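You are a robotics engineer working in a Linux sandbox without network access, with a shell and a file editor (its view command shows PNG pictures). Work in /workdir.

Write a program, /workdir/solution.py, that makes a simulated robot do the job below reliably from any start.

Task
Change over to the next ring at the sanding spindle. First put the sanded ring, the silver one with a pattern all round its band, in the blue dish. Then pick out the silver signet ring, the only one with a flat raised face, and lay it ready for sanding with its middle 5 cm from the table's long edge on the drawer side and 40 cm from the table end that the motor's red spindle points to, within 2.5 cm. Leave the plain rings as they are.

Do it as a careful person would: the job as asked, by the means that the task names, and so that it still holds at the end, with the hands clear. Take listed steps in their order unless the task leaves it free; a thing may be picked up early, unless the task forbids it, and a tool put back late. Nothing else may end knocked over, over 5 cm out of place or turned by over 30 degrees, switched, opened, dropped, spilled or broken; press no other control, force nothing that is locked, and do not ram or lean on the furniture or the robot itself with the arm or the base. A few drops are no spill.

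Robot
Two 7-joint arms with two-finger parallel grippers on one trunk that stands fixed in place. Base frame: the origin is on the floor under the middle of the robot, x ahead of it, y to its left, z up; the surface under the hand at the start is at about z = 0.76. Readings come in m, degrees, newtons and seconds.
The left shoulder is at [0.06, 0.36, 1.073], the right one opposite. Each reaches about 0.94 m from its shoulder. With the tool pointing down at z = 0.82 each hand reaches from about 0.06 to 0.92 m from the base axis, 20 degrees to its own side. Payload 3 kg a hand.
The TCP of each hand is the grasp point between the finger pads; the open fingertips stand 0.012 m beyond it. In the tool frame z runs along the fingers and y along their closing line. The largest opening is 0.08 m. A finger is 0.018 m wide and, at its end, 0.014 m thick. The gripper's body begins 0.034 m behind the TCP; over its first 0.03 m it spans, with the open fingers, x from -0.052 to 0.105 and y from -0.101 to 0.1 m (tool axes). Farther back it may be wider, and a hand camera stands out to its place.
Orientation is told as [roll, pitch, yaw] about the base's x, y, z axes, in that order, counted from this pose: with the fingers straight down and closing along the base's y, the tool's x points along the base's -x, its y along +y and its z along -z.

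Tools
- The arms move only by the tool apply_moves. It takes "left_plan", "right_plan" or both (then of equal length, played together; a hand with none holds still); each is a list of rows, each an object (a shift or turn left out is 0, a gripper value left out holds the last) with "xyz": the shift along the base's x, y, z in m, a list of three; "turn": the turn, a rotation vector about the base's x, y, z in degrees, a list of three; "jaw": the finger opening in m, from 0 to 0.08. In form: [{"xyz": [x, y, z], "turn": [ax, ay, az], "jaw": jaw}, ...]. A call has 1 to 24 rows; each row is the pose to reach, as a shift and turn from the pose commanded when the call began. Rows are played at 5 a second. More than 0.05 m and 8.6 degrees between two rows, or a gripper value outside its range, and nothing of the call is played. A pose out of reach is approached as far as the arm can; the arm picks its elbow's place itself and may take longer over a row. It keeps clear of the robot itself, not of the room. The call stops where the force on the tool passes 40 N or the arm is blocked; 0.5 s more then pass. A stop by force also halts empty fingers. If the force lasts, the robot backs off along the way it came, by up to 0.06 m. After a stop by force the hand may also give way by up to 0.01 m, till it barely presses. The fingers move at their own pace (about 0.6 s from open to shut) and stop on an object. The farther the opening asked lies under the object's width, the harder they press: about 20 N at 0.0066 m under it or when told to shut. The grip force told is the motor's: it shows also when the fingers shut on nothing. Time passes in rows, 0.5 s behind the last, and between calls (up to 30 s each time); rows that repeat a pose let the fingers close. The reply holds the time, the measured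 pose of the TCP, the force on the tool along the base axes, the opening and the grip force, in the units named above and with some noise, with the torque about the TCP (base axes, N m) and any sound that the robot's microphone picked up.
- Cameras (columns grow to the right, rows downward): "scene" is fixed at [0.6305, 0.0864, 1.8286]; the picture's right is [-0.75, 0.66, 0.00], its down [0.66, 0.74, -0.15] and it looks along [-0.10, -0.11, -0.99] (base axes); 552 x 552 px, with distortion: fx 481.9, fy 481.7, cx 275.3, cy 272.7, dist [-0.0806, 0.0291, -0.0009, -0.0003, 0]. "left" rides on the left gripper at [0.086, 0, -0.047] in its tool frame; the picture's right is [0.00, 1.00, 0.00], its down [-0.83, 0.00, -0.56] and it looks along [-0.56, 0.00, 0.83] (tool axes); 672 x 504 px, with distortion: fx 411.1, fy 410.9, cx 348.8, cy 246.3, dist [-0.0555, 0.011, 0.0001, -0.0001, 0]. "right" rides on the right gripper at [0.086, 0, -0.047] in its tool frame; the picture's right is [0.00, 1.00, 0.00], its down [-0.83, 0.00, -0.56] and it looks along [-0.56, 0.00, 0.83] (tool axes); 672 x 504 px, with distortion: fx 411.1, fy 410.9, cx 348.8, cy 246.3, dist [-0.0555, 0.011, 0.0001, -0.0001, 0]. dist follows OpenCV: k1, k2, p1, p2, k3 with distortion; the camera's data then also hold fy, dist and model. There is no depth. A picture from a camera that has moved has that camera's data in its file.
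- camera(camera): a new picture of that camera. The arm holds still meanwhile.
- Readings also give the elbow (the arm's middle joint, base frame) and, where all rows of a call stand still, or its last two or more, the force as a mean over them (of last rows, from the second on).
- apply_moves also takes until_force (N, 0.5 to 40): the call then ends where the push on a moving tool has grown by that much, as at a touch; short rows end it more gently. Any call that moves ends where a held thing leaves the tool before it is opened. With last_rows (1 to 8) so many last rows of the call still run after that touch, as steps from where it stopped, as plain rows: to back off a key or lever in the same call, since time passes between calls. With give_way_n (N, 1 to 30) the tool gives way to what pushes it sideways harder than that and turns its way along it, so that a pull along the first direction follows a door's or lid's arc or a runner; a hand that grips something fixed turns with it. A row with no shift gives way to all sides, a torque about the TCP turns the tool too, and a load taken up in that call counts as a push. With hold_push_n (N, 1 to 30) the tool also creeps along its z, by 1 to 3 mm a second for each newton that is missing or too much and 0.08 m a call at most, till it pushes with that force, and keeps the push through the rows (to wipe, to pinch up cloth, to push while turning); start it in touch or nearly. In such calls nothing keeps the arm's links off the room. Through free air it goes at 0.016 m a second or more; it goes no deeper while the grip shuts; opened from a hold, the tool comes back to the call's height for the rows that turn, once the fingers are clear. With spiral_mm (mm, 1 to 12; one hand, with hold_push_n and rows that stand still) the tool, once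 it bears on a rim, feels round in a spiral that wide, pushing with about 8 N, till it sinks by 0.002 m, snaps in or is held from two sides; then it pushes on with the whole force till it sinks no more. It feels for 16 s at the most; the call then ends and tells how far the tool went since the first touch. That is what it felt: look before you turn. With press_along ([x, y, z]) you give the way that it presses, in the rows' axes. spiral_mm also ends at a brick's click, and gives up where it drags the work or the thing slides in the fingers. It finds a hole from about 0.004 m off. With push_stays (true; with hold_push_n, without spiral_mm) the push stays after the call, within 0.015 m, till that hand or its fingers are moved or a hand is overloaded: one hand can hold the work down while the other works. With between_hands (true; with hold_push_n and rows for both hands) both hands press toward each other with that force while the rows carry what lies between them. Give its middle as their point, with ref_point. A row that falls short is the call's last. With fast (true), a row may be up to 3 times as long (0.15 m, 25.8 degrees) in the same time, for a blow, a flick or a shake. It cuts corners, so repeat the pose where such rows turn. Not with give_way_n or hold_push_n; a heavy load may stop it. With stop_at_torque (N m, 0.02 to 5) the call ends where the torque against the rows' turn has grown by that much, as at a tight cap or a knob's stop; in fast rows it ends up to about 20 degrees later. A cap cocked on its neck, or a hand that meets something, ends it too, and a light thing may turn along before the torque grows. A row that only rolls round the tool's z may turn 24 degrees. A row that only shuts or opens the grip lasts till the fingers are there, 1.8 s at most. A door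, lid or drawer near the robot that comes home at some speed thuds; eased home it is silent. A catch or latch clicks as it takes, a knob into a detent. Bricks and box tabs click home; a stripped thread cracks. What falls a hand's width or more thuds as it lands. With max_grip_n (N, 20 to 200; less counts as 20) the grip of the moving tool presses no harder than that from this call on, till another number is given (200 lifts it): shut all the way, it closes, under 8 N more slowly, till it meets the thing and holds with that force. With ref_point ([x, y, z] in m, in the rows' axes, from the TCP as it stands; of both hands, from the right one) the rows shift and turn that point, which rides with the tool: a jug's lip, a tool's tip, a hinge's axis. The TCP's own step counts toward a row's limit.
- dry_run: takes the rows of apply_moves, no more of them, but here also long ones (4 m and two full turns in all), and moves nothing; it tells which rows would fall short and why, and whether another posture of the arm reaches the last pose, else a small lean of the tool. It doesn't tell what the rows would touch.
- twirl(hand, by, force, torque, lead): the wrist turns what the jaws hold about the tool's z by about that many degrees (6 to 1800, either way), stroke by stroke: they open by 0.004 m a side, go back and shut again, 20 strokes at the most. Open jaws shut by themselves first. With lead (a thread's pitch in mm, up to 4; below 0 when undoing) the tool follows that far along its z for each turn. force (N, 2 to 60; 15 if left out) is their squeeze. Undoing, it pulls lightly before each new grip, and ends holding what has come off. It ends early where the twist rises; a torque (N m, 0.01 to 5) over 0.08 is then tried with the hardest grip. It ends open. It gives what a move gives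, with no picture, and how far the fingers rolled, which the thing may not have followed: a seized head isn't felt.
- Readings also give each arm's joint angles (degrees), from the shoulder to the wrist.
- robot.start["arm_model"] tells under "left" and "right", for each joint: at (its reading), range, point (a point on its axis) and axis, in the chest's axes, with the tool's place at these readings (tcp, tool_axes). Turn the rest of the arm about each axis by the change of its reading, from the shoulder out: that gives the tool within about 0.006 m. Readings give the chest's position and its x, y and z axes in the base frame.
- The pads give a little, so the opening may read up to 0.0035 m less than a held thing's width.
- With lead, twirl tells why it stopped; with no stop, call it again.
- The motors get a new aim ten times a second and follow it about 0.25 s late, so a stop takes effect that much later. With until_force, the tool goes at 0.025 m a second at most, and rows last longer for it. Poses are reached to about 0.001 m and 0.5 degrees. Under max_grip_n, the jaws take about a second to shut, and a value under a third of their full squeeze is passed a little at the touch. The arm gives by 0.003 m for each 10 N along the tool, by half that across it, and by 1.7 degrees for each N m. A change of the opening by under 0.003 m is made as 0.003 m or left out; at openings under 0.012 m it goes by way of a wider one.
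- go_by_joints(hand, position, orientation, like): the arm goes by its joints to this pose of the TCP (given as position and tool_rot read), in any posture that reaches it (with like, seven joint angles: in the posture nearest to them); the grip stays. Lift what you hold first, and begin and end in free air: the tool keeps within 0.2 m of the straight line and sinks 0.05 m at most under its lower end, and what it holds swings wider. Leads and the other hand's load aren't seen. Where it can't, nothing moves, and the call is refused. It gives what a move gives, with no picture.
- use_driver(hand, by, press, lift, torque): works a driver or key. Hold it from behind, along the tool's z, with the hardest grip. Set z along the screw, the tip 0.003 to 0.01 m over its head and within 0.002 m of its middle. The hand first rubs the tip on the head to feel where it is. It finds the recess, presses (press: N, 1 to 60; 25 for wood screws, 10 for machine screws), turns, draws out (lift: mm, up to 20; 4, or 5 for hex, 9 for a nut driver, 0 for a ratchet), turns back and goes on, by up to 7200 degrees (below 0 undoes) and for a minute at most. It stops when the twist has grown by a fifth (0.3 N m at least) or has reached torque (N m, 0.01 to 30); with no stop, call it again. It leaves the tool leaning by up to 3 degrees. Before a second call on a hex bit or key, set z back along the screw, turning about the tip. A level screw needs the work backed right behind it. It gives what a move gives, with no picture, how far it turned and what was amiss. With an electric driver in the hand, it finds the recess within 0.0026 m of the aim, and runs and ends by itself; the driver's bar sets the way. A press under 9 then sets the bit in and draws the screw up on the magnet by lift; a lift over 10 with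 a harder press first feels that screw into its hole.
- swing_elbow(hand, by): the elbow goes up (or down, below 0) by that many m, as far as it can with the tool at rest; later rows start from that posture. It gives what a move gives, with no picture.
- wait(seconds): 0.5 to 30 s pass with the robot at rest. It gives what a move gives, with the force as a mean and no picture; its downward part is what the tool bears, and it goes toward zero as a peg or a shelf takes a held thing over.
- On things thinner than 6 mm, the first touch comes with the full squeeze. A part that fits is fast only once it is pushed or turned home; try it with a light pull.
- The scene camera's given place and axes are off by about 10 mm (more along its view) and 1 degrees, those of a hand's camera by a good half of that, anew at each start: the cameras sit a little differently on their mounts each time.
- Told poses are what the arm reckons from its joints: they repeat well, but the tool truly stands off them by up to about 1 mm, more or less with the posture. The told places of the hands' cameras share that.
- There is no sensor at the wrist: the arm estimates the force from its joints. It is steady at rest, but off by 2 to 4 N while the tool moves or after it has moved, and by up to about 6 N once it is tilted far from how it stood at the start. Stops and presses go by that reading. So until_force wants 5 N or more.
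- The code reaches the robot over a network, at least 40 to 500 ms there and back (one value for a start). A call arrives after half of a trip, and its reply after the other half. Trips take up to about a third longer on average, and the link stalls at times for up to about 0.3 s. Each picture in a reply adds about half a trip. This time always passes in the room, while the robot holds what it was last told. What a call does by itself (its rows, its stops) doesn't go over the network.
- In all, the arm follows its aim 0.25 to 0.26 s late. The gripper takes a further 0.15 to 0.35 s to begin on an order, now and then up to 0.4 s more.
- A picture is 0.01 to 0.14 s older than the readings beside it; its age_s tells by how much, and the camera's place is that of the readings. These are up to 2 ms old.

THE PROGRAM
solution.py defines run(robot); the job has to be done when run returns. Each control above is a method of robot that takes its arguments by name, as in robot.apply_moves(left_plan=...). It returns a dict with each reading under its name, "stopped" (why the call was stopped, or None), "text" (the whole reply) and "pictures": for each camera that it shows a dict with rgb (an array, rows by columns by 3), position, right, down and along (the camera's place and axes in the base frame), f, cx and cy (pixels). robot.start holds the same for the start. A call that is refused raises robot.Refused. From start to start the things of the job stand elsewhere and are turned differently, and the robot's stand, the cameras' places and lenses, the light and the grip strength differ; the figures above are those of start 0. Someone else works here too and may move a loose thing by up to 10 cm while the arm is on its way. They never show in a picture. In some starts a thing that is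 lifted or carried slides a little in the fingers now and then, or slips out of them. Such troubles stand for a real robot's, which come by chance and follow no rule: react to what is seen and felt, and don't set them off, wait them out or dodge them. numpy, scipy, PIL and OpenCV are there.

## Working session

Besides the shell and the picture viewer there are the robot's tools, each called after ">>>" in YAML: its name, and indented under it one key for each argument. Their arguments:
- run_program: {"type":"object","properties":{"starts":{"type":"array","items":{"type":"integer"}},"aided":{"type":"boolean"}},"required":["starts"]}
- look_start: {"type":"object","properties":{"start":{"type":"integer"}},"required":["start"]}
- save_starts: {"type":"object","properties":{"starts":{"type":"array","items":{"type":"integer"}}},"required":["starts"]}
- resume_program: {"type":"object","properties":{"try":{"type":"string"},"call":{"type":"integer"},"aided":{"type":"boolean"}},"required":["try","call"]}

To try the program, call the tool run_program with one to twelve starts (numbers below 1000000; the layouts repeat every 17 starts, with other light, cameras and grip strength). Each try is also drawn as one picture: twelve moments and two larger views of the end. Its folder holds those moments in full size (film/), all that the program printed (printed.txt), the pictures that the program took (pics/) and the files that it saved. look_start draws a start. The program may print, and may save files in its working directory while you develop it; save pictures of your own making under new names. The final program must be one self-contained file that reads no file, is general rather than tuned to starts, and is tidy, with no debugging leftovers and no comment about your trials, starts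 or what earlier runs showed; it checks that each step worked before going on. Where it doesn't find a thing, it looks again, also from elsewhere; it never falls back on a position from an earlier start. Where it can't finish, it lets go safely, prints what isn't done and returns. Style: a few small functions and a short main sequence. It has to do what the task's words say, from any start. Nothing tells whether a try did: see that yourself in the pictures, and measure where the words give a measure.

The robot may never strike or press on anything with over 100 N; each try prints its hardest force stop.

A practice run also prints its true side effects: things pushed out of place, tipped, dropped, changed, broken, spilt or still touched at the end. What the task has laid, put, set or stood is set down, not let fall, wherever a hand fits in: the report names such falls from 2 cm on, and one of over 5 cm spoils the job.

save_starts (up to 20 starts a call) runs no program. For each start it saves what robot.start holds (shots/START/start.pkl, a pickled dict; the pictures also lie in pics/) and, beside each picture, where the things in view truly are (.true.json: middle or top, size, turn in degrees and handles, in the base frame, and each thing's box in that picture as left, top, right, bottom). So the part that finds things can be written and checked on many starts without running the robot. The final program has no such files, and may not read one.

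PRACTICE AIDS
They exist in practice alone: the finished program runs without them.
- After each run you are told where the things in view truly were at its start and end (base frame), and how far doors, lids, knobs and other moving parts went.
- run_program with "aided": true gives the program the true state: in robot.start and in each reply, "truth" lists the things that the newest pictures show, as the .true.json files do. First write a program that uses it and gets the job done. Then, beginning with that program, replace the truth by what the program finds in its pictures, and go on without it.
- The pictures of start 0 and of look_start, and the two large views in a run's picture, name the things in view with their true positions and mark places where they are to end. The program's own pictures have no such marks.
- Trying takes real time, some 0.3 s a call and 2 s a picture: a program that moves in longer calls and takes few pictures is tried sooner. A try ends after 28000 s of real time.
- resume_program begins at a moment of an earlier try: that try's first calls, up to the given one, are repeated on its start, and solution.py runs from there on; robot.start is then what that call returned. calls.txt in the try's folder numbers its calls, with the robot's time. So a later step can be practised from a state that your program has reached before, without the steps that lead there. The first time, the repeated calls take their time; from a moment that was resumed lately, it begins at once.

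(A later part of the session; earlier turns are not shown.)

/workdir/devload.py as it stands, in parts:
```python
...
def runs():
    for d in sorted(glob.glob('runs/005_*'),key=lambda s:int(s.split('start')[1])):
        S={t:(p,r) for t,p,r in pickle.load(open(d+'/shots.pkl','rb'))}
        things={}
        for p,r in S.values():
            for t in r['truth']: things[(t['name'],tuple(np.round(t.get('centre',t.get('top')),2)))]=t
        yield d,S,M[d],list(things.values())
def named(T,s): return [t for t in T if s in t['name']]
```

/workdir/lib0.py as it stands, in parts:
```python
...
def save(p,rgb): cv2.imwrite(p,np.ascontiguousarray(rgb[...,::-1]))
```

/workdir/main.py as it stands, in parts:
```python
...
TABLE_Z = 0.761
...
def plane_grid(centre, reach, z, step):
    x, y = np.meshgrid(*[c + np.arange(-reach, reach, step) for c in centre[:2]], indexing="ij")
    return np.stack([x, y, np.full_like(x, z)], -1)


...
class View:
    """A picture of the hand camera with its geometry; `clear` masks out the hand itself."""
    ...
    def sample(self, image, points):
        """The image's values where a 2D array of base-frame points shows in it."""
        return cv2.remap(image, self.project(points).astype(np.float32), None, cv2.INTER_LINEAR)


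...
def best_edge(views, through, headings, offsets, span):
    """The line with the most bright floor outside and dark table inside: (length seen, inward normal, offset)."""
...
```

```bash
cd /workdir && ls && wc -l main.py dbg.py && cat main.py
```

```text
core.py
dbg.py
devload.py
g.txt
lib0.py
main.py
motion_dev.py
mounts.pkl
pics
rings.py
runs
s.txt
shots
solution.py
start0
stereo.py
t_cal.py
t_ov.py
t_ring.py
t_st.py
viz
  635 main.py
   54 dbg.py
  689 total
"""Puts the patterned ring in the blue dish, then lays the signet ring ready for sanding.

The right hand does the work. It calibrates its camera on the printed paper, measures the table's
edges, finds rings by their rims, and maps what stands around a ring before it reaches for it.
"""
from collections import namedtuple

import cv2
import numpy as np
from scipy.ndimage import maximum_filter
from scipy.optimize import least_squares, minimize
from scipy.signal import fftconvolve
from scipy.spatial.transform import Rotation

TABLE_Z = 0.761
FROM_LONG_EDGE, FROM_END, TOLERANCE = 0.05, 0.40, 0.025
DISH_SIZE, DISH_FLOOR, DISH_RIM = np.array([0.125, 0.100]), 0.003, 0.016

CAMERA_AT = np.array([0.086, 0.0, -0.047])
CAMERA_ALONG = np.array([-0.562, 0.0, 0.827])
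SHOULDER, REACH = np.array([0.06, -0.36]), 0.83
FINGERTIP, WIDE_OPEN = 0.012, 0.08
CARRY_Z, HIGH_Z = TABLE_Z + 0.048, TABLE_Z + 0.13
UP = np.array([0.0, 0.0, 1.0])
ANGLES = np.linspace(0, 2 * np.pi, 72, endpoint=False)
CIRCLE = np.stack([np.cos(ANGLES), np.sin(ANGLES), 0 * ANGLES], -1)

Ring = namedtuple("Ring", "top radius slope quality pattern")
Kind = namedtuple("Kind", "name height likeness")
Pose = namedtuple("Pose", "position yaw tilt")

SANDED = Kind("patterned ring", 0.0135, lambda r: r.pattern / 0.055 * (r.radius > 0.0111))
SIGNET = Kind("signet ring", 0.0095, lambda r: np.hypot(*r.slope) / 0.11 * (np.hypot(*r.slope) < 0.33) * (r.quality > 0.55))


class NotDone(Exception):
    """The job can't be finished."""


class Setback(Exception):
    """A step went wrong in a way that a new look and a new try can mend."""


def tool_axes(yaw, tilt):
    """The tool's axes, turned by yaw about the vertical and tilted about its closing line."""
    return Rotation.from_euler("yz", [tilt, yaw], degrees=True).as_matrix() @ np.diag([-1.0, 1.0, -1.0])


def plane_grid(centre, reach, z, step):
    x, y = np.meshgrid(*[c + np.arange(-reach, reach, step) for c in centre[:2]], indexing="ij")
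    return np.stack([x, y, np.full_like(x, z)], -1)


def apart(a, b):
    return np.linalg.norm(np.asarray(a)[..., :2] - np.asarray(b)[..., :2], axis=-1)


# ---------------------------------------------------------------- camera and arm

class View:
    """A picture of the hand camera with its geometry; `clear` masks out the hand itself."""

    def __init__(self, picture, tcp, tool, jaw, mount):
        self.picture, self.tcp, self.tool, self.jaw = picture, tcp, tool, jaw
        self.rgb = np.asarray(picture["rgb"])
        self.grey = cv2.cvtColor(self.rgb, cv2.COLOR_RGB2GRAY)
        self.soft = cv2.GaussianBlur(np.log(self.grey.astype(np.float32) + 20), (0, 0), 0.7)
        self.focal = np.array([picture["f"], picture.get("fy", picture["f"])])
        self.middle = np.array([picture["cx"], picture["cy"]])
        self.remount(mount)
        self.mask_hand()

    def remount(self, mount):
        told = Rotation.from_matrix(np.array([self.picture[k] for k in ("right", "down", "along")]).T)
        self.place = np.array(self.picture["position"]) + told.apply(mount[:3])
        self.axes = (told * Rotation.from_rotvec(mount[3:])).as_matrix()

    def mask_hand(self):
        inner = self.jaw / 2 - 0.002
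        finger = [(inner, 0.013), (inner + 0.018, 0.013), (inner, -0.034), (inner + 0.032, -0.024), (inner + 0.032, -0.034)]
        parts = [[(x, side * y, z) for x in (-0.012, 0.012) for y, z in finger] for side in (-1, 1)]
        parts.append([(x, y, -0.026) for x in (-0.03, 0.024) for y in (-0.1, 0.1)])
        self.clear = np.ones_like(self.soft)
        for part in parts:
            outline = self.project(self.tcp + np.array(part) @ self.tool.T)
            cv2.fillConvexPoly(self.clear, cv2.convexHull(outline.astype(np.int32)), 0)

    def bend(self, flat):
        k1, k2 = self.picture.get("dist", (0, 0))[:2]
        r2 = (flat ** 2).sum(-1, keepdims=True)
        return 1 + k1 * r2 + k2 * r2 ** 2

    def project(self, points):
        local = (points - self.place) @ self.axes
        flat = np.clip(local[..., :2] / np.maximum(local[..., 2:], 1e-3), -2, 2)
        return flat * self.bend(flat) * self.focal + self.middle

    def on_plane(self, pixels, z):
        flat = bent = (pixels - self.middle) / self.focal
        for _ in range(5):
            flat = bent / self.bend(flat)
        rays = np.concatenate([flat, np.ones_like(flat[..., :1])], -1) @ self.axes.T
        return self.place + rays * (z - self.place[2]) / np.minimum(rays[..., 2:], -1e-3)

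    def sample(self, image, points):
        """The image's values where a 2D array of base-frame points shows in it."""
        return cv2.remap(image, self.project(points).astype(np.float32), None, cv2.INTER_LINEAR)


class Hand:
    """The right hand: its moves, its pictures, and the tall things that it has to keep clear of."""

    def __init__(self, robot):
        self.robot, self.reading = robot, robot.start
        self.tilt, self.yaw = self.reading["right_tool_rot"][1:]
        self.mount, self.tall, self.holding = np.zeros(6), np.zeros((0, 3)), False

    @property
    def position(self):
        return np.array(self.reading["right_position"], float)

    @property
    def axes(self):
        return Rotation.from_euler("xyz", self.reading["right_tool_rot"], degrees=True).as_matrix() @ tool_axes(0, 0)

    @property
    def jaw(self):
        return self.reading["right_grip_width"]

    def way_to(self, pose, step):
        start, end = np.r_[self.position, self.yaw, self.tilt], np.r_[pose.position, pose.yaw, pose.tilt]
        count = max(np.linalg.norm((end - start)[:3]) / step, np.linalg.norm((end - start)[3:]) / 7.5, 1)
        return [Pose(p[:3], *p[3:]) for p in np.linspace(start, end, int(np.ceil(count)) + 1)[1:]]

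    def rows(self, poses):
        turns = [Rotation.from_matrix(tool_axes(p.yaw, p.tilt) @ self.axes.T).as_rotvec(degrees=True) for p in poses]
        return [{"xyz": (p.position - self.position).tolist(), "turn": t.tolist()} for p, t in zip(poses, turns)]

    def play(self, rows, **options):
        self.reading = self.robot.apply_moves(right_plan=rows, **options)
        if self.holding and self.jaw < 0.006:
            self.holding = False
            raise Setback("the ring slipped out of the fingers")
        return self.reading["stopped"]

    def move(self, pose, step=0.04):
        """Goes straight to a pose through free air."""
        way = self.way_to(pose, step)
        for first in range(0, len(way), 23):
            rows = self.rows(way[first:first + 23])
            try:
                stopped = self.play(rows + rows[-1:])
            finally:
                camera_side = self.axes[:, 0]
                self.yaw = (np.degrees(np.arctan2(-camera_side[1], -camera_side[0])) + 100) % 360 - 100
                self.tilt = np.degrees(np.arcsin(camera_side[2]))
            if stopped:
                raise Setback(f"the arm was stopped: {stopped}")

    def stroke(self, length, step, **options):
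        """Goes along the fingers (back, if below 0); tells whether it was stopped on the way."""
        count = min(int(np.ceil(abs(length) / step)), 23)
        shifts = np.linspace(0, length, count + 1)[1:, None] * self.axes[:, 2]
        return bool(self.play([{"xyz": s.tolist()} for s in np.r_[shifts, shifts[-1:]]], **options))

    def set_jaw(self, width):
        self.holding = False
        self.play([{"jaw": float(width)}] * 5)

    def travel(self, pose, lowest=CARRY_Z):
        """Goes to a pose by the lowest way that keeps the hand clear of the tall things."""
        for z in np.arange(max(lowest, min(self.position[2], pose.position[2])), 1.3, 0.01):
            start, end = (np.r_[p[:2], max(p[2], z)] for p in (self.position, pose.position))
            for share in (0, 0.5):
                corners = np.array([np.r_[start, self.yaw, self.tilt],
                                    np.r_[start + share * (end - start), self.yaw, self.tilt], np.r_[end, pose.yaw, pose.tilt]])
                way = np.r_[np.linspace(*corners[:2], 15), np.linspace(*corners[1:], 30)]
                gaps = [clearances(self.tall, Pose(p[:3], *p[3:]), max(self.jaw, 0.03)).min() for p in way]
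                if min(gaps) >= min(0.015, gaps[0] - 0.001, gaps[-1] - 0.001) and min(gaps) > 0.002:
                    for corner in np.r_[corners, [np.r_[pose.position, pose.yaw, pose.tilt]]]:
                        if np.linalg.norm(corner[:3] - self.position) > 0.002 or abs(corner[3] - self.yaw) > 1:
                            self.move(Pose(corner[:3], *corner[3:]))
                    return
        raise Setback("there is no clear way for the hand")

    def picture(self):
        picture = self.robot.camera(camera="right")["pictures"]["right"]
        return View(picture, self.position, self.axes, self.jaw, self.mount)

    def look(self, spot, distance, yaw, tilt=0, aside=(0, 0, 0)):
        """A picture of a spot on the table, from farther off where tall things stand near it."""
        axes = tool_axes(yaw, tilt)
        for further in np.arange(0, 0.3, 0.02):
            camera = np.r_[spot[:2], TABLE_Z] - axes @ CAMERA_ALONG * (distance + further)
            pose = Pose(camera - axes @ CAMERA_AT + tool_axes(yaw, 0) @ aside, yaw, tilt)
            if clearances(self.tall, pose, WIDE_OPEN).min() > 0.025:
                break
        self.travel(pose)
        return self.picture()


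def park_left_hand(robot):
    shift = np.array([0.40, 0.58, 1.15]) - robot.start["left_position"]
    count = int(np.linalg.norm(shift) / 0.04) + 1
    if robot.apply_moves(left_plan=[{"xyz": (shift * (k + 1) / count).tolist()} for k in range(count)])["stopped"]:
        raise NotDone("the left hand could not get out of the way")


# ---------------------------------------------------------------- the bench

def table_features(view, grid):
    keys, codes = cv2.SIFT_create(3000).detectAndCompute(view.sample(view.grey, grid), None)
    step = grid[1, 1] - grid[0, 0]
    return grid[0, 0] + np.array([(k.pt[1], k.pt[0], 0) for k in keys]).reshape(-1, 3) * step, codes


def fit_mount(views, centre):
    """The camera's offset on its mount under which the print lines up in all views, or None."""
    found = [table_features(view, plane_grid(centre, 0.2, TABLE_Z, 0.0007)) for view in views]
    pairs = []
    for a, b in zip(*np.triu_indices(len(views), 1)):
        if min(len(found[a][0]), len(found[b][0])) < 20:
            continue
        matches = cv2.BFMatcher().knnMatch(found[a][1], found[b][1], k=2)
        matches = [(m.queryIdx, m.trainIdx) for m, n in matches if m.distance < 0.75 * n.distance]
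        if len(matches) >= 20:
            here, there = (found[k][0][list(index)] for k, index in zip((a, b), zip(*matches)))
            good = np.flatnonzero(cv2.estimateAffine2D(here[:, :2] * 1e3, there[:, :2] * 1e3, ransacReprojThreshold=1.2)[1])
            good = good[:: 1 + len(good) // 120]
            if len(good) >= 15:
                pairs.append((views[a], views[a].project(here[good]), views[b], views[b].project(there[good])))

    def misfit_mm(x):
        for view in views:
            view.remount(x[:6] / 1e3)
        z = TABLE_Z + x[6] / 1e3
        gaps = [1e3 * (a.on_plane(in_a, z) - b.on_plane(in_b, z))[:, :2].ravel() for a, in_a, b, in_b in pairs]
        return np.concatenate(gaps + [x / 100])

    fit = least_squares(misfit_mm, np.zeros(7), loss="soft_l1", f_scale=0.5)
    return fit.x[:6] / 1e3 if len(pairs) >= 4 and np.median(np.abs(fit.fun)) < 0.6 else None


def overview(hand, shift=0.0):
    """Pictures from high up of the part of the table that the hand can work on."""
    stands = [((0.72, -0.15), 0.36, 0, 0), ((0.47, -0.24), 0.42, 0, 25), ((0.55, -0.08), 0.42, 0, 20), ((0.50, 0.08), 0.38, 0, 25)]
    return [hand.look(np.add(spot, shift), *how) for spot, *how in stands]


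def calibrate(hand, views):
    """Calibrates the camera over the most richly printed part of the table, and tells where that is."""
    places, _ = table_features(views[-1], plane_grid(views[-1].place, 0.4, TABLE_Z, 0.001))
    if len(places):
        centre = places[np.argmax([(apart(places, p) < 0.08).sum() for p in places])]
        close = views[-1:]
        for stands in ([(0, 0), (65, 15), (130, 0)], [(100, 15), (40, 0), (-20, 10)]):
            close += [hand.look(centre, 0.24, yaw, tilt) for yaw, tilt in stands]
            mount = fit_mount(close, centre)
            if mount is not None:
                hand.mount = mount
                for view in views:
                    view.remount(mount)
                    view.mask_hand()
                return centre
    raise NotDone("the hand camera could not be calibrated")


def best_edge(views, through, headings, offsets, span):
    """The line with the most bright floor outside and dark table inside: (length seen, inward normal, offset)."""
    best = (0, None, None)
    for heading in np.radians(headings):
        inward, along = np.array([np.cos(heading), np.sin(heading), 0]), np.array([np.sin(heading), np.cos(heading) * -1, 0])
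        lines = through + offsets[:, None, None] * inward + np.arange(*span, 0.004)[:, None] * along
        drop, seen = 0, 0
        for view in views:
            outside, inside = (np.array([view.sample(i, lines + s * inward) for i in (view.soft, view.clear)]) for s in (-0.002, 0.002))
            clear = (outside[1] > 0.99) & (inside[1] > 0.99)
            drop, seen = drop + np.tanh((outside[0] - inside[0]) / 0.6) * clear, seen + clear
        length = (drop / np.maximum(seen, 1)).sum(1) * 0.004
        if length.max() > best[0]:
            best = (length.max(), inward, offsets[length.argmax()])
    return best


def find_ready_spot(views):
    """The signet's place. The robot stands at the drawer side, from where the spindle points to the right."""
    origin = np.array([0.55, 0.0, TABLE_Z])
    length, leftward, offset = best_edge(views, origin, np.arange(75, 105, 0.5), np.arange(-0.6, -0.05, 0.001), (-0.3, 0.4))
    if length < 0.2:
        return None
    end = origin + offset * leftward
    heading = np.degrees(np.arctan2(leftward[1], leftward[0])) - 90
    length, forward, offset = best_edge(views, end, [heading], np.arange(-0.4, 0.05, 0.001), (-0.25, 0.0))
    return end + (offset + FROM_LONG_EDGE) * forward + FROM_END * leftward if length > 0.08 else None


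def find_dish(views, around, reach):
    """The middle of the blue dish and the directions of its sides, or None."""
    grid = plane_grid(around, reach, TABLE_Z + DISH_RIM - 0.003, 0.002)
    votes = 0
    for view in views:
        red, _, blue = np.moveaxis(cv2.blur(view.rgb, (3, 3)).astype(np.float32), -1, 0)
        clear = view.sample(view.clear, grid) > 0.99
        found = (view.sample(np.float32(blue > 1.25 * red + 14), grid) > 0.5) & clear
< truncated lines 330-354 >
...ep):
    grid = plane_grid(first.on_plane(first.project(np.r_[spot[:2], TABLE_Z + top / 4]), TABLE_Z), reach, TABLE_Z, step)
    depth = first.place[2] - TABLE_Z
    shrinks = 1 / np.arange(0.98, depth / (depth - top), 0.007)

    def smooth(image):
        return cv2.GaussianBlur(image, (0, 0), 2.0)

    def detail(view, points):
        image, clear = np.moveaxis(view.sample(np.dstack([view.soft, cv2.erode(view.clear, np.ones((9, 9)), borderValue=0)]), points), -1, 0)
        image = image - smooth(image)
        return image, smooth(image ** 2), clear

    a, aa, seen = detail(first, grid)
    edges = (cv2.Canny(first.sample(cv2.GaussianBlur(first.grey, (0, 0), 0.8), grid), 12, 30) > 0) & (seen > 0.99)
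    scores = []
    for shrink in shrinks:
        details = [detail(view, first.place + (grid - first.place) * shrink) for view in others]
        scores.append(np.mean([(2 * smooth(a * b) / (aa + bb + 2e-4) * clear)[edges] for b, bb, clear in details], 0))
    scores = np.array(scores)
    best, layer = scores.max(0), scores.argmax(0)
    rival = np.where(np.abs(np.arange(len(shrinks))[:, None] - layer) > 3, scores, -1).max(0)
    points = first.place + (grid[edges] - first.place) * shrinks[layer][:, None]
    points = points[(best > 0.7) & (best - rival > 0.1) & (points[:, 2] > TABLE_Z + 0.005)]
    crowd = [(np.linalg.norm(points - p, axis=1) < 7 * step).sum() for p in points]
    return points[np.array(crowd) >= 7].reshape(-1, 3)


# ---------------------------------------------------------------- rings

def rim_map(view, grid):
    """How much each point of a 0.5 mm grid looks like the middle of a thin, bright, ring-sized circle."""
    image = cv2.GaussianBlur(view.sample(view.soft, grid), (0, 0), 0.7)
    xx, xy, yy = (cv2.Sobel(image, cv2.CV_32F, *order) / 4 for order in ((0, 2), (1, 1), (2, 0)))
    across = yy - xx - 2j * xy
    ridge = np.maximum(np.abs(across) - xx - yy, 0) / 2
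    field = across / (np.abs(across) + 1e-6) * ridge / (ridge + 0.02)
    x, y = np.mgrid[-0.015:0.015:61j, -0.015:0.015:61j]
    bands = [np.exp(-0.5 * ((np.hypot(x, y) - radius) / 0.0005) ** 2) for radius in (0.0095, 0.0103, 0.0111, 0.0119)]
    votes = [fftconvolve(field, band * np.exp(-2j * np.arctan2(y, x)) / band.sum(), "same").real for band in bands]
    return cv2.dilate(np.max(votes, 0).astype(np.float32), np.ones((3, 3)))


def rim_candidates(views, spot, reach, heights, least):
    """Places where the views agree on a ring's top rim, the clearest first."""
    level = heights.mean()
    grid = plane_grid(spot, reach + 0.03, level, 0.0005)
    layers = [plane_grid(spot, reach, z, 0.001) for z in heights]
    total, count = np.zeros((2, len(heights), *layers[0].shape[:2]), np.float32)
    for view in views:
        seen = cv2.erode(view.sample(view.clear, grid), np.ones((41, 41)))
        rims = rim_map(view, grid) * seen
        for k, layer in enumerate(layers):
            through = view.place + (layer - view.place) * (level - view.place[2]) / (heights[k] - view.place[2])
            index = ((through - grid[0, 0])[..., 1::-1] / 0.0005).astype(np.float32)
            total[k] += cv2.remap(rims, index, None, cv2.INTER_LINEAR)
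            count[k] += cv2.remap(seen, index, None, cv2.INTER_LINEAR)
    score = total / np.maximum(count, min(2, len(views)))
    best, found = score.max(0), []
    for i, j in sorted(np.argwhere((best == maximum_filter(best, 15)) & (best > least)), key=lambda ij: -best[tuple(ij)]):
        place = layers[score[:, i, j].argmax()][i, j]
        if all(apart(place, other) > 0.008 for other in found):
            found.append(place)
    return found


def rim_points(top, radius, slope, offsets=(0.0,)):
    points = CIRCLE * (radius + np.reshape(offsets, (-1, 1, 1)))
    points[..., 2] = radius * CIRCLE[:, :2] @ slope
    return top + points


def rim_quality(views, top, radius, slope):
    points = rim_points(top, radius, slope, (-0.0012, 0, 0.0012))
    inner, rim, outer = np.concatenate([view.sample(view.soft, points) for view in views], 1)
    return np.tanh((rim - (inner + outer) / 2 - np.abs(inner - outer) / 4) / 0.15).mean()


def climb(score, start, steps):
    """A nearby maximum of score(x), found in about the given steps: (its value, x)."""
    options = {"initial_simplex": np.eye(len(start) + 1, len(start), -1), "xatol": 0.05, "fatol": 0.002}
    fit = minimize(lambda x: -score(start + x * steps), 0 * start, method="Nelder-Mead", options=options)
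    return -fit.fun, start + fit.x * steps


def band_pattern(view, top, radius):
    """The contrast along the side of the band that faces the camera."""
    toward = np.arctan2(*(view.place - top)[1::-1]) + np.linspace(-0.9, 0.9, 48)
    band = top + (radius + 0.0006) * np.stack([np.cos(toward), np.sin(toward), 0 * toward], -1)
    strip = view.sample(view.soft, band - np.linspace(0.003, 0.007, 5)[:, None, None] * UP)
    return np.abs(strip - cv2.blur(strip, (13, 1))).mean()


def measure_ring(views, top):
    """Fits the top rim in 3D. It is level on an even band and rises toward the face of a signet."""
    views = [v for v in views if v.sample(v.clear, rim_points(top, 0.013, (0, 0))).mean() > 0.9] or views
    starts = [np.r_[top, 0.0105, slope] for slope in ((0, 0), (0.17, 0), (-0.17, 0), (0, 0.17), (0, -0.17))]
    steps = np.array([0.001, 0.001, 0.001, 0.0005, 0.1, 0.1])
    quality, x = max((climb(lambda x: rim_quality(views, x[:3], x[3], x[4:]), s, steps) for s in starts), key=lambda f: f[0])
    return Ring(x[:3], x[3], x[4:], quality * (len(views) > 1), np.median([band_pattern(v, x[:3], x[3]) for v in views]))


def inspect(hand, spot):
    """The rings around a spot, measured from three sides, and the pictures."""
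    views = [hand.look(spot, 0.17, yaw) for yaw in (-10, 35, 80)]
    tops = rim_candidates(views, spot, 0.10, TABLE_Z + np.arange(0.005, 0.034, 0.001), 0.3)
    rings = [measure_ring(views, top) for top in tops[:10]]
    return [ring for ring in rings if ring.quality > 0.42], views


def search_spots(hand, hint):
    """Where to look for a ring: at the hint, then wherever fresh overviews show something like a rim."""
    if hint is not None:
        yield hint
    for shift in (0.0, 0.05):
        views = overview(hand, shift)
        tops = rim_candidates(views, (0.58, -0.08), 0.34, TABLE_Z + np.arange(0.008, 0.03, 0.003), 0.2)
        tops = [top for top in tops if apart(top, SHOULDER) < REACH][:14]
        yield from tops if hint is None else sorted(tops, key=lambda top: apart(top, hint))


def find_ring(hand, kind, hint):
    """The ring of that kind and the rings around it, with the pictures that show them."""
    visited = []
    for spot in search_spots(hand, hint):
        if any(apart(spot, other) < 0.05 for other in visited):
            continue
        for _ in range(3):
            visited.append(spot)
            rings, views = inspect(hand, spot)
            rings.sort(key=kind.likeness, reverse=True)
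            if not rings or kind.likeness(rings[0]) < 0.7:
                break
            if kind.likeness(rings[0]) > 1 and apart(rings[0].top, spot) < 0.04:
                return rings[0], rings[1:], views
            spot = rings[0].top
    raise NotDone(f"the {kind.name} was not found")


# ---------------------------------------------------------------- gripping and setting down

def clearances(points, pose, jaw):
    """The gaps between points and the hand's parts, over the hand's whole way in along its fingers."""
    finger = jaw / 2 + 0.0145
    parts = np.array([  # tool x from and to, half the span in y, tool z of the leading face
        (-0.009, 0.009, finger, FINGERTIP), (-0.010, 0.010, finger + 0.006, -0.008), (-0.011, 0.011, finger + 0.013, -0.016),
        (-0.030, 0.030, 0.102, -0.034), (-0.054, 0.0, 0.017, -0.044), (0.0, 0.115, 0.025, -0.040), (-0.055, 0.055, 0.102, -0.100)])
    x, y, z = ((points - pose.position) @ tool_axes(pose.yaw, pose.tilt)).T[..., None]
    outside = np.array([np.maximum(parts[:, 0] - x, x - parts[:, 1]), np.abs(y) - parts[:, 2], z - parts[:, 3]])
    gaps = np.linalg.norm(np.maximum(outside, 0), axis=0) + np.minimum(outside.max(0), 0)
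    return gaps.min(0, initial=1.0)


def roomiest_pose(hand, foot, tip_height, jaw, obstacles, tilts):
    """The pose over a ring's foot with the most room around the hand, of those that the arm reaches."""
    def crowding(pose):
        gaps = clearances(obstacles, pose, jaw)
        return np.exp(-gaps / np.r_[[0.003] * 3, [0.005] * 4]).sum() + 0.004 * abs(pose.tilt) + 0.0005 * abs(pose.yaw - 45)

    poses = [Pose(foot + UP * tip_height - tool_axes(yaw, tilt)[:, 2] * FINGERTIP * (1 + abs(tilt) / 100), yaw, tilt)
             for tilt in tilts for yaw in range(-48, 160, 4)]
    reachable = [p for p in poses if apart(p.position - 0.21 * tool_axes(p.yaw, p.tilt)[:, 2], SHOULDER) < REACH]
    if not reachable:
        raise NotDone("a ring or its place is out of reach")
    return min(reachable, key=crowding)


def backed_off(pose, distance):
    return pose._replace(position=pose.position - tool_axes(pose.yaw, pose.tilt)[:, 2] * distance)


def sighted_shift(view, ring):
    """How far the ring lies from where it was measured, by a last picture from just above it."""
    tops = rim_candidates([view], ring.top, 0.012, ring.top[2:], 0.25)
    fits = [climb(lambda xy: rim_quality([view], np.r_[xy, ring.top[2]], ring.radius, ring.slope), top[:2], 0.001)
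            for top in [ring.top] + tops[:1]]
    quality, xy = max(fits, key=lambda f: f[0])
    if quality < 0.25 or apart(xy, ring.top) > 0.006:
        raise Setback("the ring is no longer where it was")
    return np.r_[xy - ring.top[:2], 0]


def pick(hand, kind, ring, neighbours):
    """Grips the ring across its band and lifts it; tells how its foot hangs from the TCP, in tool axes."""
    foot, jaw = ring.top - UP * kind.height, 2 * ring.radius + 0.0075
    around = scan(hand, ring.top, 0.20, 0.07, 0.055)
    obstacles = np.concatenate([around[apart(around, ring.top) > ring.radius + 0.004], hand.tall]
                               + [rim_points(n.top, n.radius + 0.0006, n.slope)[0] for n in neighbours])
    pose = roomiest_pose(hand, foot, 0.0035, jaw, obstacles, (0, -7, -14))
    hand.set_jaw(jaw)
    hand.travel(backed_off(pose, 0.04))
    shift = sighted_shift(hand.picture(), ring)
    pose = pose._replace(position=pose.position + shift)
    hand.move(backed_off(pose, 0.02), 0.01)
    hand.move(backed_off(pose, 0.02))
    hand.stroke(0.02, 0.003, until_force=7)
    if hand.position[2] > pose.position[2] + 0.003:
        raise Setback("a finger came down on something")
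    hand.set_jaw(0)
    if abs(hand.jaw - 2 * ring.radius) > 0.005:
        raise Setback("the fingers did not close on the ring")
    hand.holding = True
    hang = hand.axes.T @ (foot + shift - hand.position)
    hand.stroke(hand.position[2] - max(CARRY_Z, hand.position[2] + 0.02), 0.008)
    return hang


def set_down(hand, place, hang, yaw):
    """Lowers the held ring until it touches, lets go and draws back."""
    pose = Pose(place - tool_axes(yaw, hand.tilt) @ hang, yaw, hand.tilt)
    hand.travel(backed_off(pose, CARRY_Z - pose.position[2]))
    if not hand.stroke((hand.position[2] - pose.position[2]) - 0.005, 0.005, until_force=6):
        hand.stroke(0.009, 0.001, until_force=5)
    hand.set_jaw(hand.jaw + 0.010)
    withdraw(hand)


def withdraw(hand):
    """Draws the hand back along its fingers and opens it; a ring that it still holds is set down first."""
    if hand.holding:
        hand.stroke(min(hand.position[2] - TABLE_Z - FINGERTIP, 0.1), 0.005, until_force=6)
    if hand.jaw < 0.026:
        hand.set_jaw(0.032)
    if hand.position[2] < HIGH_Z:
        hand.stroke(hand.position[2] - HIGH_Z, 0.02)
    hand.set_jaw(WIDE_OPEN)


# ---------------------------------------------------------------- the job

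def hover_over_dish(hand, middle):
    """Carries the ring over the blue dish, following the dish if it has been moved."""
    z = CARRY_Z
    for _ in range(8):
        hand.travel(Pose(np.r_[middle[:2], z], 10, hand.tilt))
        dish = find_dish([hand.picture()], middle, 0.22)
        if dish is not None and z == CARRY_Z and apart(dish[0], middle) < 0.012:
            return dish[0]
        middle, z = (middle, z + 0.07) if dish is None else (dish[0], CARRY_Z)
        if z > HIGH_Z + 0.15:
            break
    raise NotDone("the blue dish was not found")


def bring(hand, kind, hint, has_arrived, deliver):
    """Picks and delivers a ring until a fresh look shows it in its place."""
    for _ in range(7):
        try:
            ring, neighbours, views = find_ring(hand, kind, hint)
            hint = ring.top
            if has_arrived(ring, views):
                return
            hang = pick(hand, kind, ring, neighbours)
            try:
                deliver(hang)
            finally:
                hint = hand.position
        except Setback as setback:
            print(f"{kind.name}: {setback}; looking again")
            withdraw(hand)
    raise NotDone(f"the {kind.name} could not be brought to its place")


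def put_sanded_ring_in_dish(hand, hint, dish_middle):
    def in_dish(ring, views):
        dish = find_dish(views, ring.top, 0.15)
        return dish is not None and (np.abs(dish[1] @ (ring.top - dish[0])[:2]) < DISH_SIZE / 2 - 0.016).all()

    bring(hand, SANDED, hint, in_dish, lambda hang: set_down(hand, hover_over_dish(hand, dish_middle), hang, hand.yaw))


def lay_signet_ready(hand, spot):
    obstacles = np.concatenate([scan(hand, spot, 0.22, 0.08, 0.055), hand.tall])

    def deliver(hang):
        set_down(hand, spot, hang, roomiest_pose(hand, spot, 0.0035, 0.034, obstacles, [hand.tilt]).yaw)

    bring(hand, SIGNET, None, lambda ring, views: apart(ring.top, spot) < TOLERANCE / 2, deliver)


def survey(hand):
    """Calibrates and maps the bench; tells where the printed paper, the dish and the signet's place are."""
    views = overview(hand)
    paper = calibrate(hand, views)
    for shift in (-0.06, 0.06, None):
        ready, dish = find_ready_spot(views), find_dish(views, (0.6, -0.1), 0.42)
        if ready is not None and dish is not None:
            points = scan(hand, ready + (0.08, 0.10, 0), 0.32, 0.2, 0.13)
            hand.tall = points[points[:, 2] > TABLE_Z + 0.033]
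            return paper, dish[0], ready
        if shift is not None:
            views = overview(hand, shift)
    raise NotDone("the table's corner or the blue dish was not found")


def run(robot):
    hand, left_to_do = Hand(robot), ["put the patterned ring in the blue dish", "lay the signet ring ready"]
    try:
        park_left_hand(robot)
        paper, dish, ready = survey(hand)
        put_sanded_ring_in_dish(hand, paper, dish)
        left_to_do.pop(0)
        lay_signet_ready(hand, ready)
        print("Done.")
    except (NotDone, Setback, robot.Refused) as reason:
        print(f"Not done: {' and '.join(left_to_do)} ({reason}).")
    withdraw(hand)
```

```bash
cd /workdir && cat dbg.py t_ov.py devload.py lib0.py
```

```text
# ======== development wrapper ========
import pickle as _pk, time as _time, functools as _ft
_LOG=[];_F=open('log.txt','w');_VIEWS=[]
def _p(*a): print(*a,file=_F,flush=True)
def _s(x):
    if isinstance(x,View): return 'V%d'%x.n
    if isinstance(x,Ring): return 'Ring(%s r%.1f s%.2f q%.2f p%.3f%s)'%(np.round(x.top,4).tolist(),x.radius*1e3,np.hypot(*x.slope),x.quality,x.pattern,''.join(' %s=%s'%(k,_s(getattr(x,k))) for k in x._fields[5:]))
    if isinstance(x,Kind): return x.name
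    if isinstance(x,Hand): return 'H'
    if isinstance(x,np.ndarray): return str(np.round(x,4).tolist()) if x.size<9 else 'arr%s'%(x.shape,)
    if isinstance(x,(list,tuple)): return '('+', '.join(_s(y) for y in x[:12])+')'
    if isinstance(x,float): return '%.4g'%x
    return str(x)[:60]
def _wrap(name):
    f=globals()[name]
    def g(*a,**k):
        t=_time.process_time()
        try: r=f(*a,**k)
        except Exception as e:
            _p(name,'RAISES',repr(e)); raise
        _p(name,_s(a)[:150],'->',_s(r),'[%.1fs]'%(_time.process_time()-t))
        if name in('scan',): _LOG.append((name,a[1:],r))
        if name=='roomiest_pose': _p('   gaps',np.round(clearances(a[4],r,a[3])*1e3,1)); _LOG.append((name,a[1:],tuple(r)))
        return r
    globals()[name]=g
for _n in 'fit_mount calibrate best_edge find_ready_spot find_dish scan inspect roomiest_pose sighted_shift pick set_down find_loose'.split():
    if _n in globals(): _wrap(_n)
_pic=Hand.picture
def _picture(self):
    v=_pic(self); v.n=len(_VIEWS); _VIEWS.append((v.picture,v.tcp,v.tool,v.jaw,self.robot.last_truth)); _LOG[:1]=[('mount',self.mount)] if not _LOG or _LOG[0][0]=='mount' else _LOG[:1]
    return v
Hand.picture=_picture
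class _Spy:
    def __init__(s,r): s.r=r; s.start=r.start; s.Refused=r.Refused; s.seen={}; s.last_truth=None; s.n=0; s.note(r.start)
    def note(s,r):
        s.last_truth=r.get('truth')
        for t in r.get('truth') or []:
            if 'centre' in t and any(k in t['name'] for k in('patterned','signet','dish')):
                v=(tuple(t['centre']),t.get('tilt'))
                if t['name'] not in s.seen or np.abs(np.subtract(v[0],s.seen[t['name']][0])).max()>0.0015 or abs(v[1]-s.seen[t['name']][1])>3: _p('      TRUTH',t['name'],v); s.seen[t['name']]=v
    def camera(s,**k):
        r=s.r.camera(**k); s.note(r); return r
    def apply_moves(s,**k):
        r=s.r.apply_moves(**k); s.n+=1; plan=k.get('right_plan')
        if plan and (r['stopped'] or r['right_position'][2]<0.83 or 'jaw' in plan[0]):
            _p('   mv#%d t%.1f'%(s.n,r['time']),len(plan),{a:b for a,b in k.items() if a!='right_plan'},plan[0].get('jaw',''),r['right_position'],r['right_tool_rot'],'w',r['right_grip_width'],'g',r['right_grasp_force'],'F',r['right_ft_force'],r['stopped'] or '',[l for l in r['text'].split('\n') if 'sound' in l or 'hear' in l] or '')
        return r
    def __getattr__(s,n): return getattr(s.r,n)
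_run=run
def run(robot):
    try: _run(_Spy(robot))
    finally: _pk.dump((_VIEWS,_LOG),open('views.pkl','wb'))
from main import *
from devload import *
import time
for d,S,m,T in runs():
    V=[View(S[k][0],S[k][1]['p'],S[k][1]['R'],0.08,m) for k in ('o0','o1','o2')]
    o=np.array(named(T,'before')[0]['top']); t=time.time()
    r=find_ready_spot(V); dish=find_dish(V,(0.6,-0.1),0.42); t1=time.time()
    tops=rim_candidates(V,(0.58,-0.08),0.34,TABLE_Z+np.arange(0.008,0.03,0.003),0.2)
    lab=[]
    for p in tops:
        n=min(named(T,' ring'),key=lambda t:apart(t['centre'],p)); lab.append(('S' if 'signet' in n['name'] else 'P' if 'patt' in n['name'] else 'r') if apart(n['centre'],p)<0.008 else '.')
    places,_=table_features(V[-1],plane_grid(V[-1].place,0.4,TABLE_Z,0.001)); centre = places[np.argmax([(apart(places, p) < 0.08).sum() for p in places])]
    print(d[-7:],np.round((r-o-[0.01,-0.06,0])*1e3)[:2],np.round((dish[0]-named(T,'sanded')[0]['centre'])*1e3)[:2],''.join(lab),np.round(centre-o,3),round(t1-t,1),round(time.time()-t1,1))
import pickle,glob,numpy as np
M=pickle.load(open('mounts.pkl','rb'))
def runs():
    for d in sorted(glob.glob('runs/005_*'),key=lambda s:int(s.split('start')[1])):
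        S={t:(p,r) for t,p,r in pickle.load(open(d+'/shots.pkl','rb'))}
        things={}
        for p,r in S.values():
            for t in r['truth']: things[(t['name'],tuple(np.round(t.get('centre',t.get('top')),2)))]=t
        yield d,S,M[d],list(things.values())
def named(T,s): return [t for t in T if s in t['name']]
import pickle,json,numpy as np,cv2
def load(s):
    d=pickle.load(open(f'shots/{s}/start.pkl','rb'))
    T={}
    for c in ('scene','left','right'):
        T[c]=json.load(open(f'shots/{s}/pics/000_{c}.true.json'))['things']
    return d,T
def save(p,rgb): cv2.imwrite(p,np.ascontiguousarray(rgb[...,::-1]))
```

```bash
cd /workdir && sed -n 318,358p main.py; cat > t_edge.py <<'E'
from main import *
from devload import *
import time
from lib0 import save
for d,S,m,T in runs():
    V=[View(S[k][0],S[k][1]['p'],S[k][1]['R'],0.08,m) for k in ('o0','o1','o2')]
    o=np.array(named(T,'before')[0]['top']); t=time.time()
    origin = np.array([0.55, 0.0, TABLE_Z])
    length, leftward, offset = best_edge(V, origin, np.arange(75, 105, 0.5), np.arange(-0.6, -0.05, 0.001), (-0.3, 0.4))
    end = origin + offset * leftward
    heading = np.degrees(np.arctan2(leftward[1], leftward[0])) - 90
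    l2, forward, off2 = best_edge(V, end, [heading], np.arange(-0.4, 0.05, 0.001), (-0.25, 0.0))
    print(d,o[:2],round(length,3),round(heading,2),np.round(end,4),round(l2,3),np.round(end+off2*forward,4))
    if d.endswith('start1') or d.endswith('start0'):
        g=plane_grid((0.55,-0.1),0.45,TABLE_Z,0.0018)
        save('viz/ov%s.png'%d[-1],np.hstack([v.sample(v.rgb,g)[::-1,::-1]*(v.sample(v.clear,g)[::-1,::-1,None]>0.9) for v in V]))
E
python3 t_edge.py
```

```text
            best = (cover.max(), (np.r_[grid[np.unravel_index(cover.argmax(), cover.shape)][:2], TABLE_Z + DISH_FLOOR], sides))
    return best[1]


def scan(hand, spot, distance, reach, top):
    """Points on the edges of all that stands up around a spot, by a plane sweep over three pictures."""
    base = distance / 7
    first, *others = [hand.look(spot, distance, 45, 10, aside) for aside in ((0, 0, 0), (base, 0, 0), (0, base, 0))]
    return relief(first, others, spot, reach, top, distance / 350)


def relief(first, others, spot, reach, top, step):
    grid = plane_grid(first.on_plane(first.project(np.r_[spot[:2], TABLE_Z + top / 4]), TABLE_Z), reach, TABLE_Z, step)
    depth = first.place[2] - TABLE_Z
    shrinks = 1 / np.arange(0.98, depth / (depth - top), 0.007)

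    def smooth(image):
        return cv2.GaussianBlur(image, (0, 0), 2.0)

    def detail(view, points):
        image, clear = np.moveaxis(view.sample(np.dstack([view.soft, cv2.erode(view.clear, np.ones((9, 9)), borderValue=0)]), points), -1, 0)
        image = image - smooth(image)
        return image, smooth(image ** 2), clear

    a, aa, seen = detail(first, grid)
    edges = (cv2.Canny(first.sample(cv2.GaussianBlur(first.grey, (0, 0), 0.8), grid), 12, 30) > 0) & (seen > 0.99)
    scores = []
    for shrink in shrinks:
        details = [detail(view, first.place + (grid - first.place) * shrink) for view in others]
        scores.append(np.mean([(2 * smooth(a * b) / (aa + bb + 2e-4) * clear)[edges] for b, bb, clear in details], 0))
    scores = np.array(scores)
    best, layer = scores.max(0), scores.argmax(0)
    rival = np.where(np.abs(np.arange(len(shrinks))[:, None] - layer) > 3, scores, -1).max(0)
    points = first.place + (grid[edges] - first.place) * shrinks[layer][:, None]
    points = points[(best > 0.7) & (best - rival > 0.1) & (points[:, 2] > TABLE_Z + 0.005)]
    crowd = [(np.linalg.norm(points - p, axis=1) < 7 * step).sum() for p in points]
    return points[np.array(crowd) >= 7].reshape(-1, 3)


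# ---------------------------------------------------------------- rings

runs/005_start0 [0.44 0.2 ] 0.491 0.0 [ 0.55  -0.259  0.761] 0.144 [ 0.399 -0.259  0.761]
runs/005_start1 [0.34 0.15] 0.482 0.0 [ 0.55  -0.31   0.761] 0.079 [ 0.299 -0.31   0.761]
runs/005_start2 [0.39 0.1 ] 0.433 0.5 [ 0.5531 -0.359   0.761 ] 0.131 [ 0.3511 -0.3607  0.761 ]
runs/005_start3 [0.39 0.15] 0.544 0.0 [ 0.55  -0.308  0.761] 0.129 [ 0.35  -0.308  0.761]
runs/005_start4 [0.39 0.1 ] 0.4 0.0 [ 0.55  -0.358  0.761] 0.14 [ 0.349 -0.358  0.761]
runs/005_start5 [0.34 0.15] 0.598 0.0 [ 0.55  -0.31   0.761] 0.066 [ 0.3   -0.31   0.761]
runs/005_start6 [0.39 0.1 ] 0.334 0.0 [ 0.55  -0.36   0.761] 0.113 [ 0.351 -0.36   0.761]
runs/005_start8 [0.34 0.2 ] 0.571 0.0 [ 0.55  -0.259  0.761] 0.058 [ 0.303 -0.259  0.761]
runs/005_start9 [0.44 0.1 ] 0.396 0.5 [ 0.5531 -0.36    0.761 ] 0.154 [ 0.4021 -0.3613  0.761 ]
runs/005_start10 [0.34 0.15] 0.499 0.0 [ 0.55  -0.311  0.761] 0.098 [ 0.298 -0.311  0.761]
runs/005_start12 [0.44 0.2 ] 0.483 0.0 [ 0.55  -0.259  0.761] 0.143 [ 0.4   -0.259  0.761]
runs/005_start15 [0.34 0.15] 0.591 0.0 [ 0.55  -0.309  0.761] 0.077 [ 0.298 -0.309  0.761]
```

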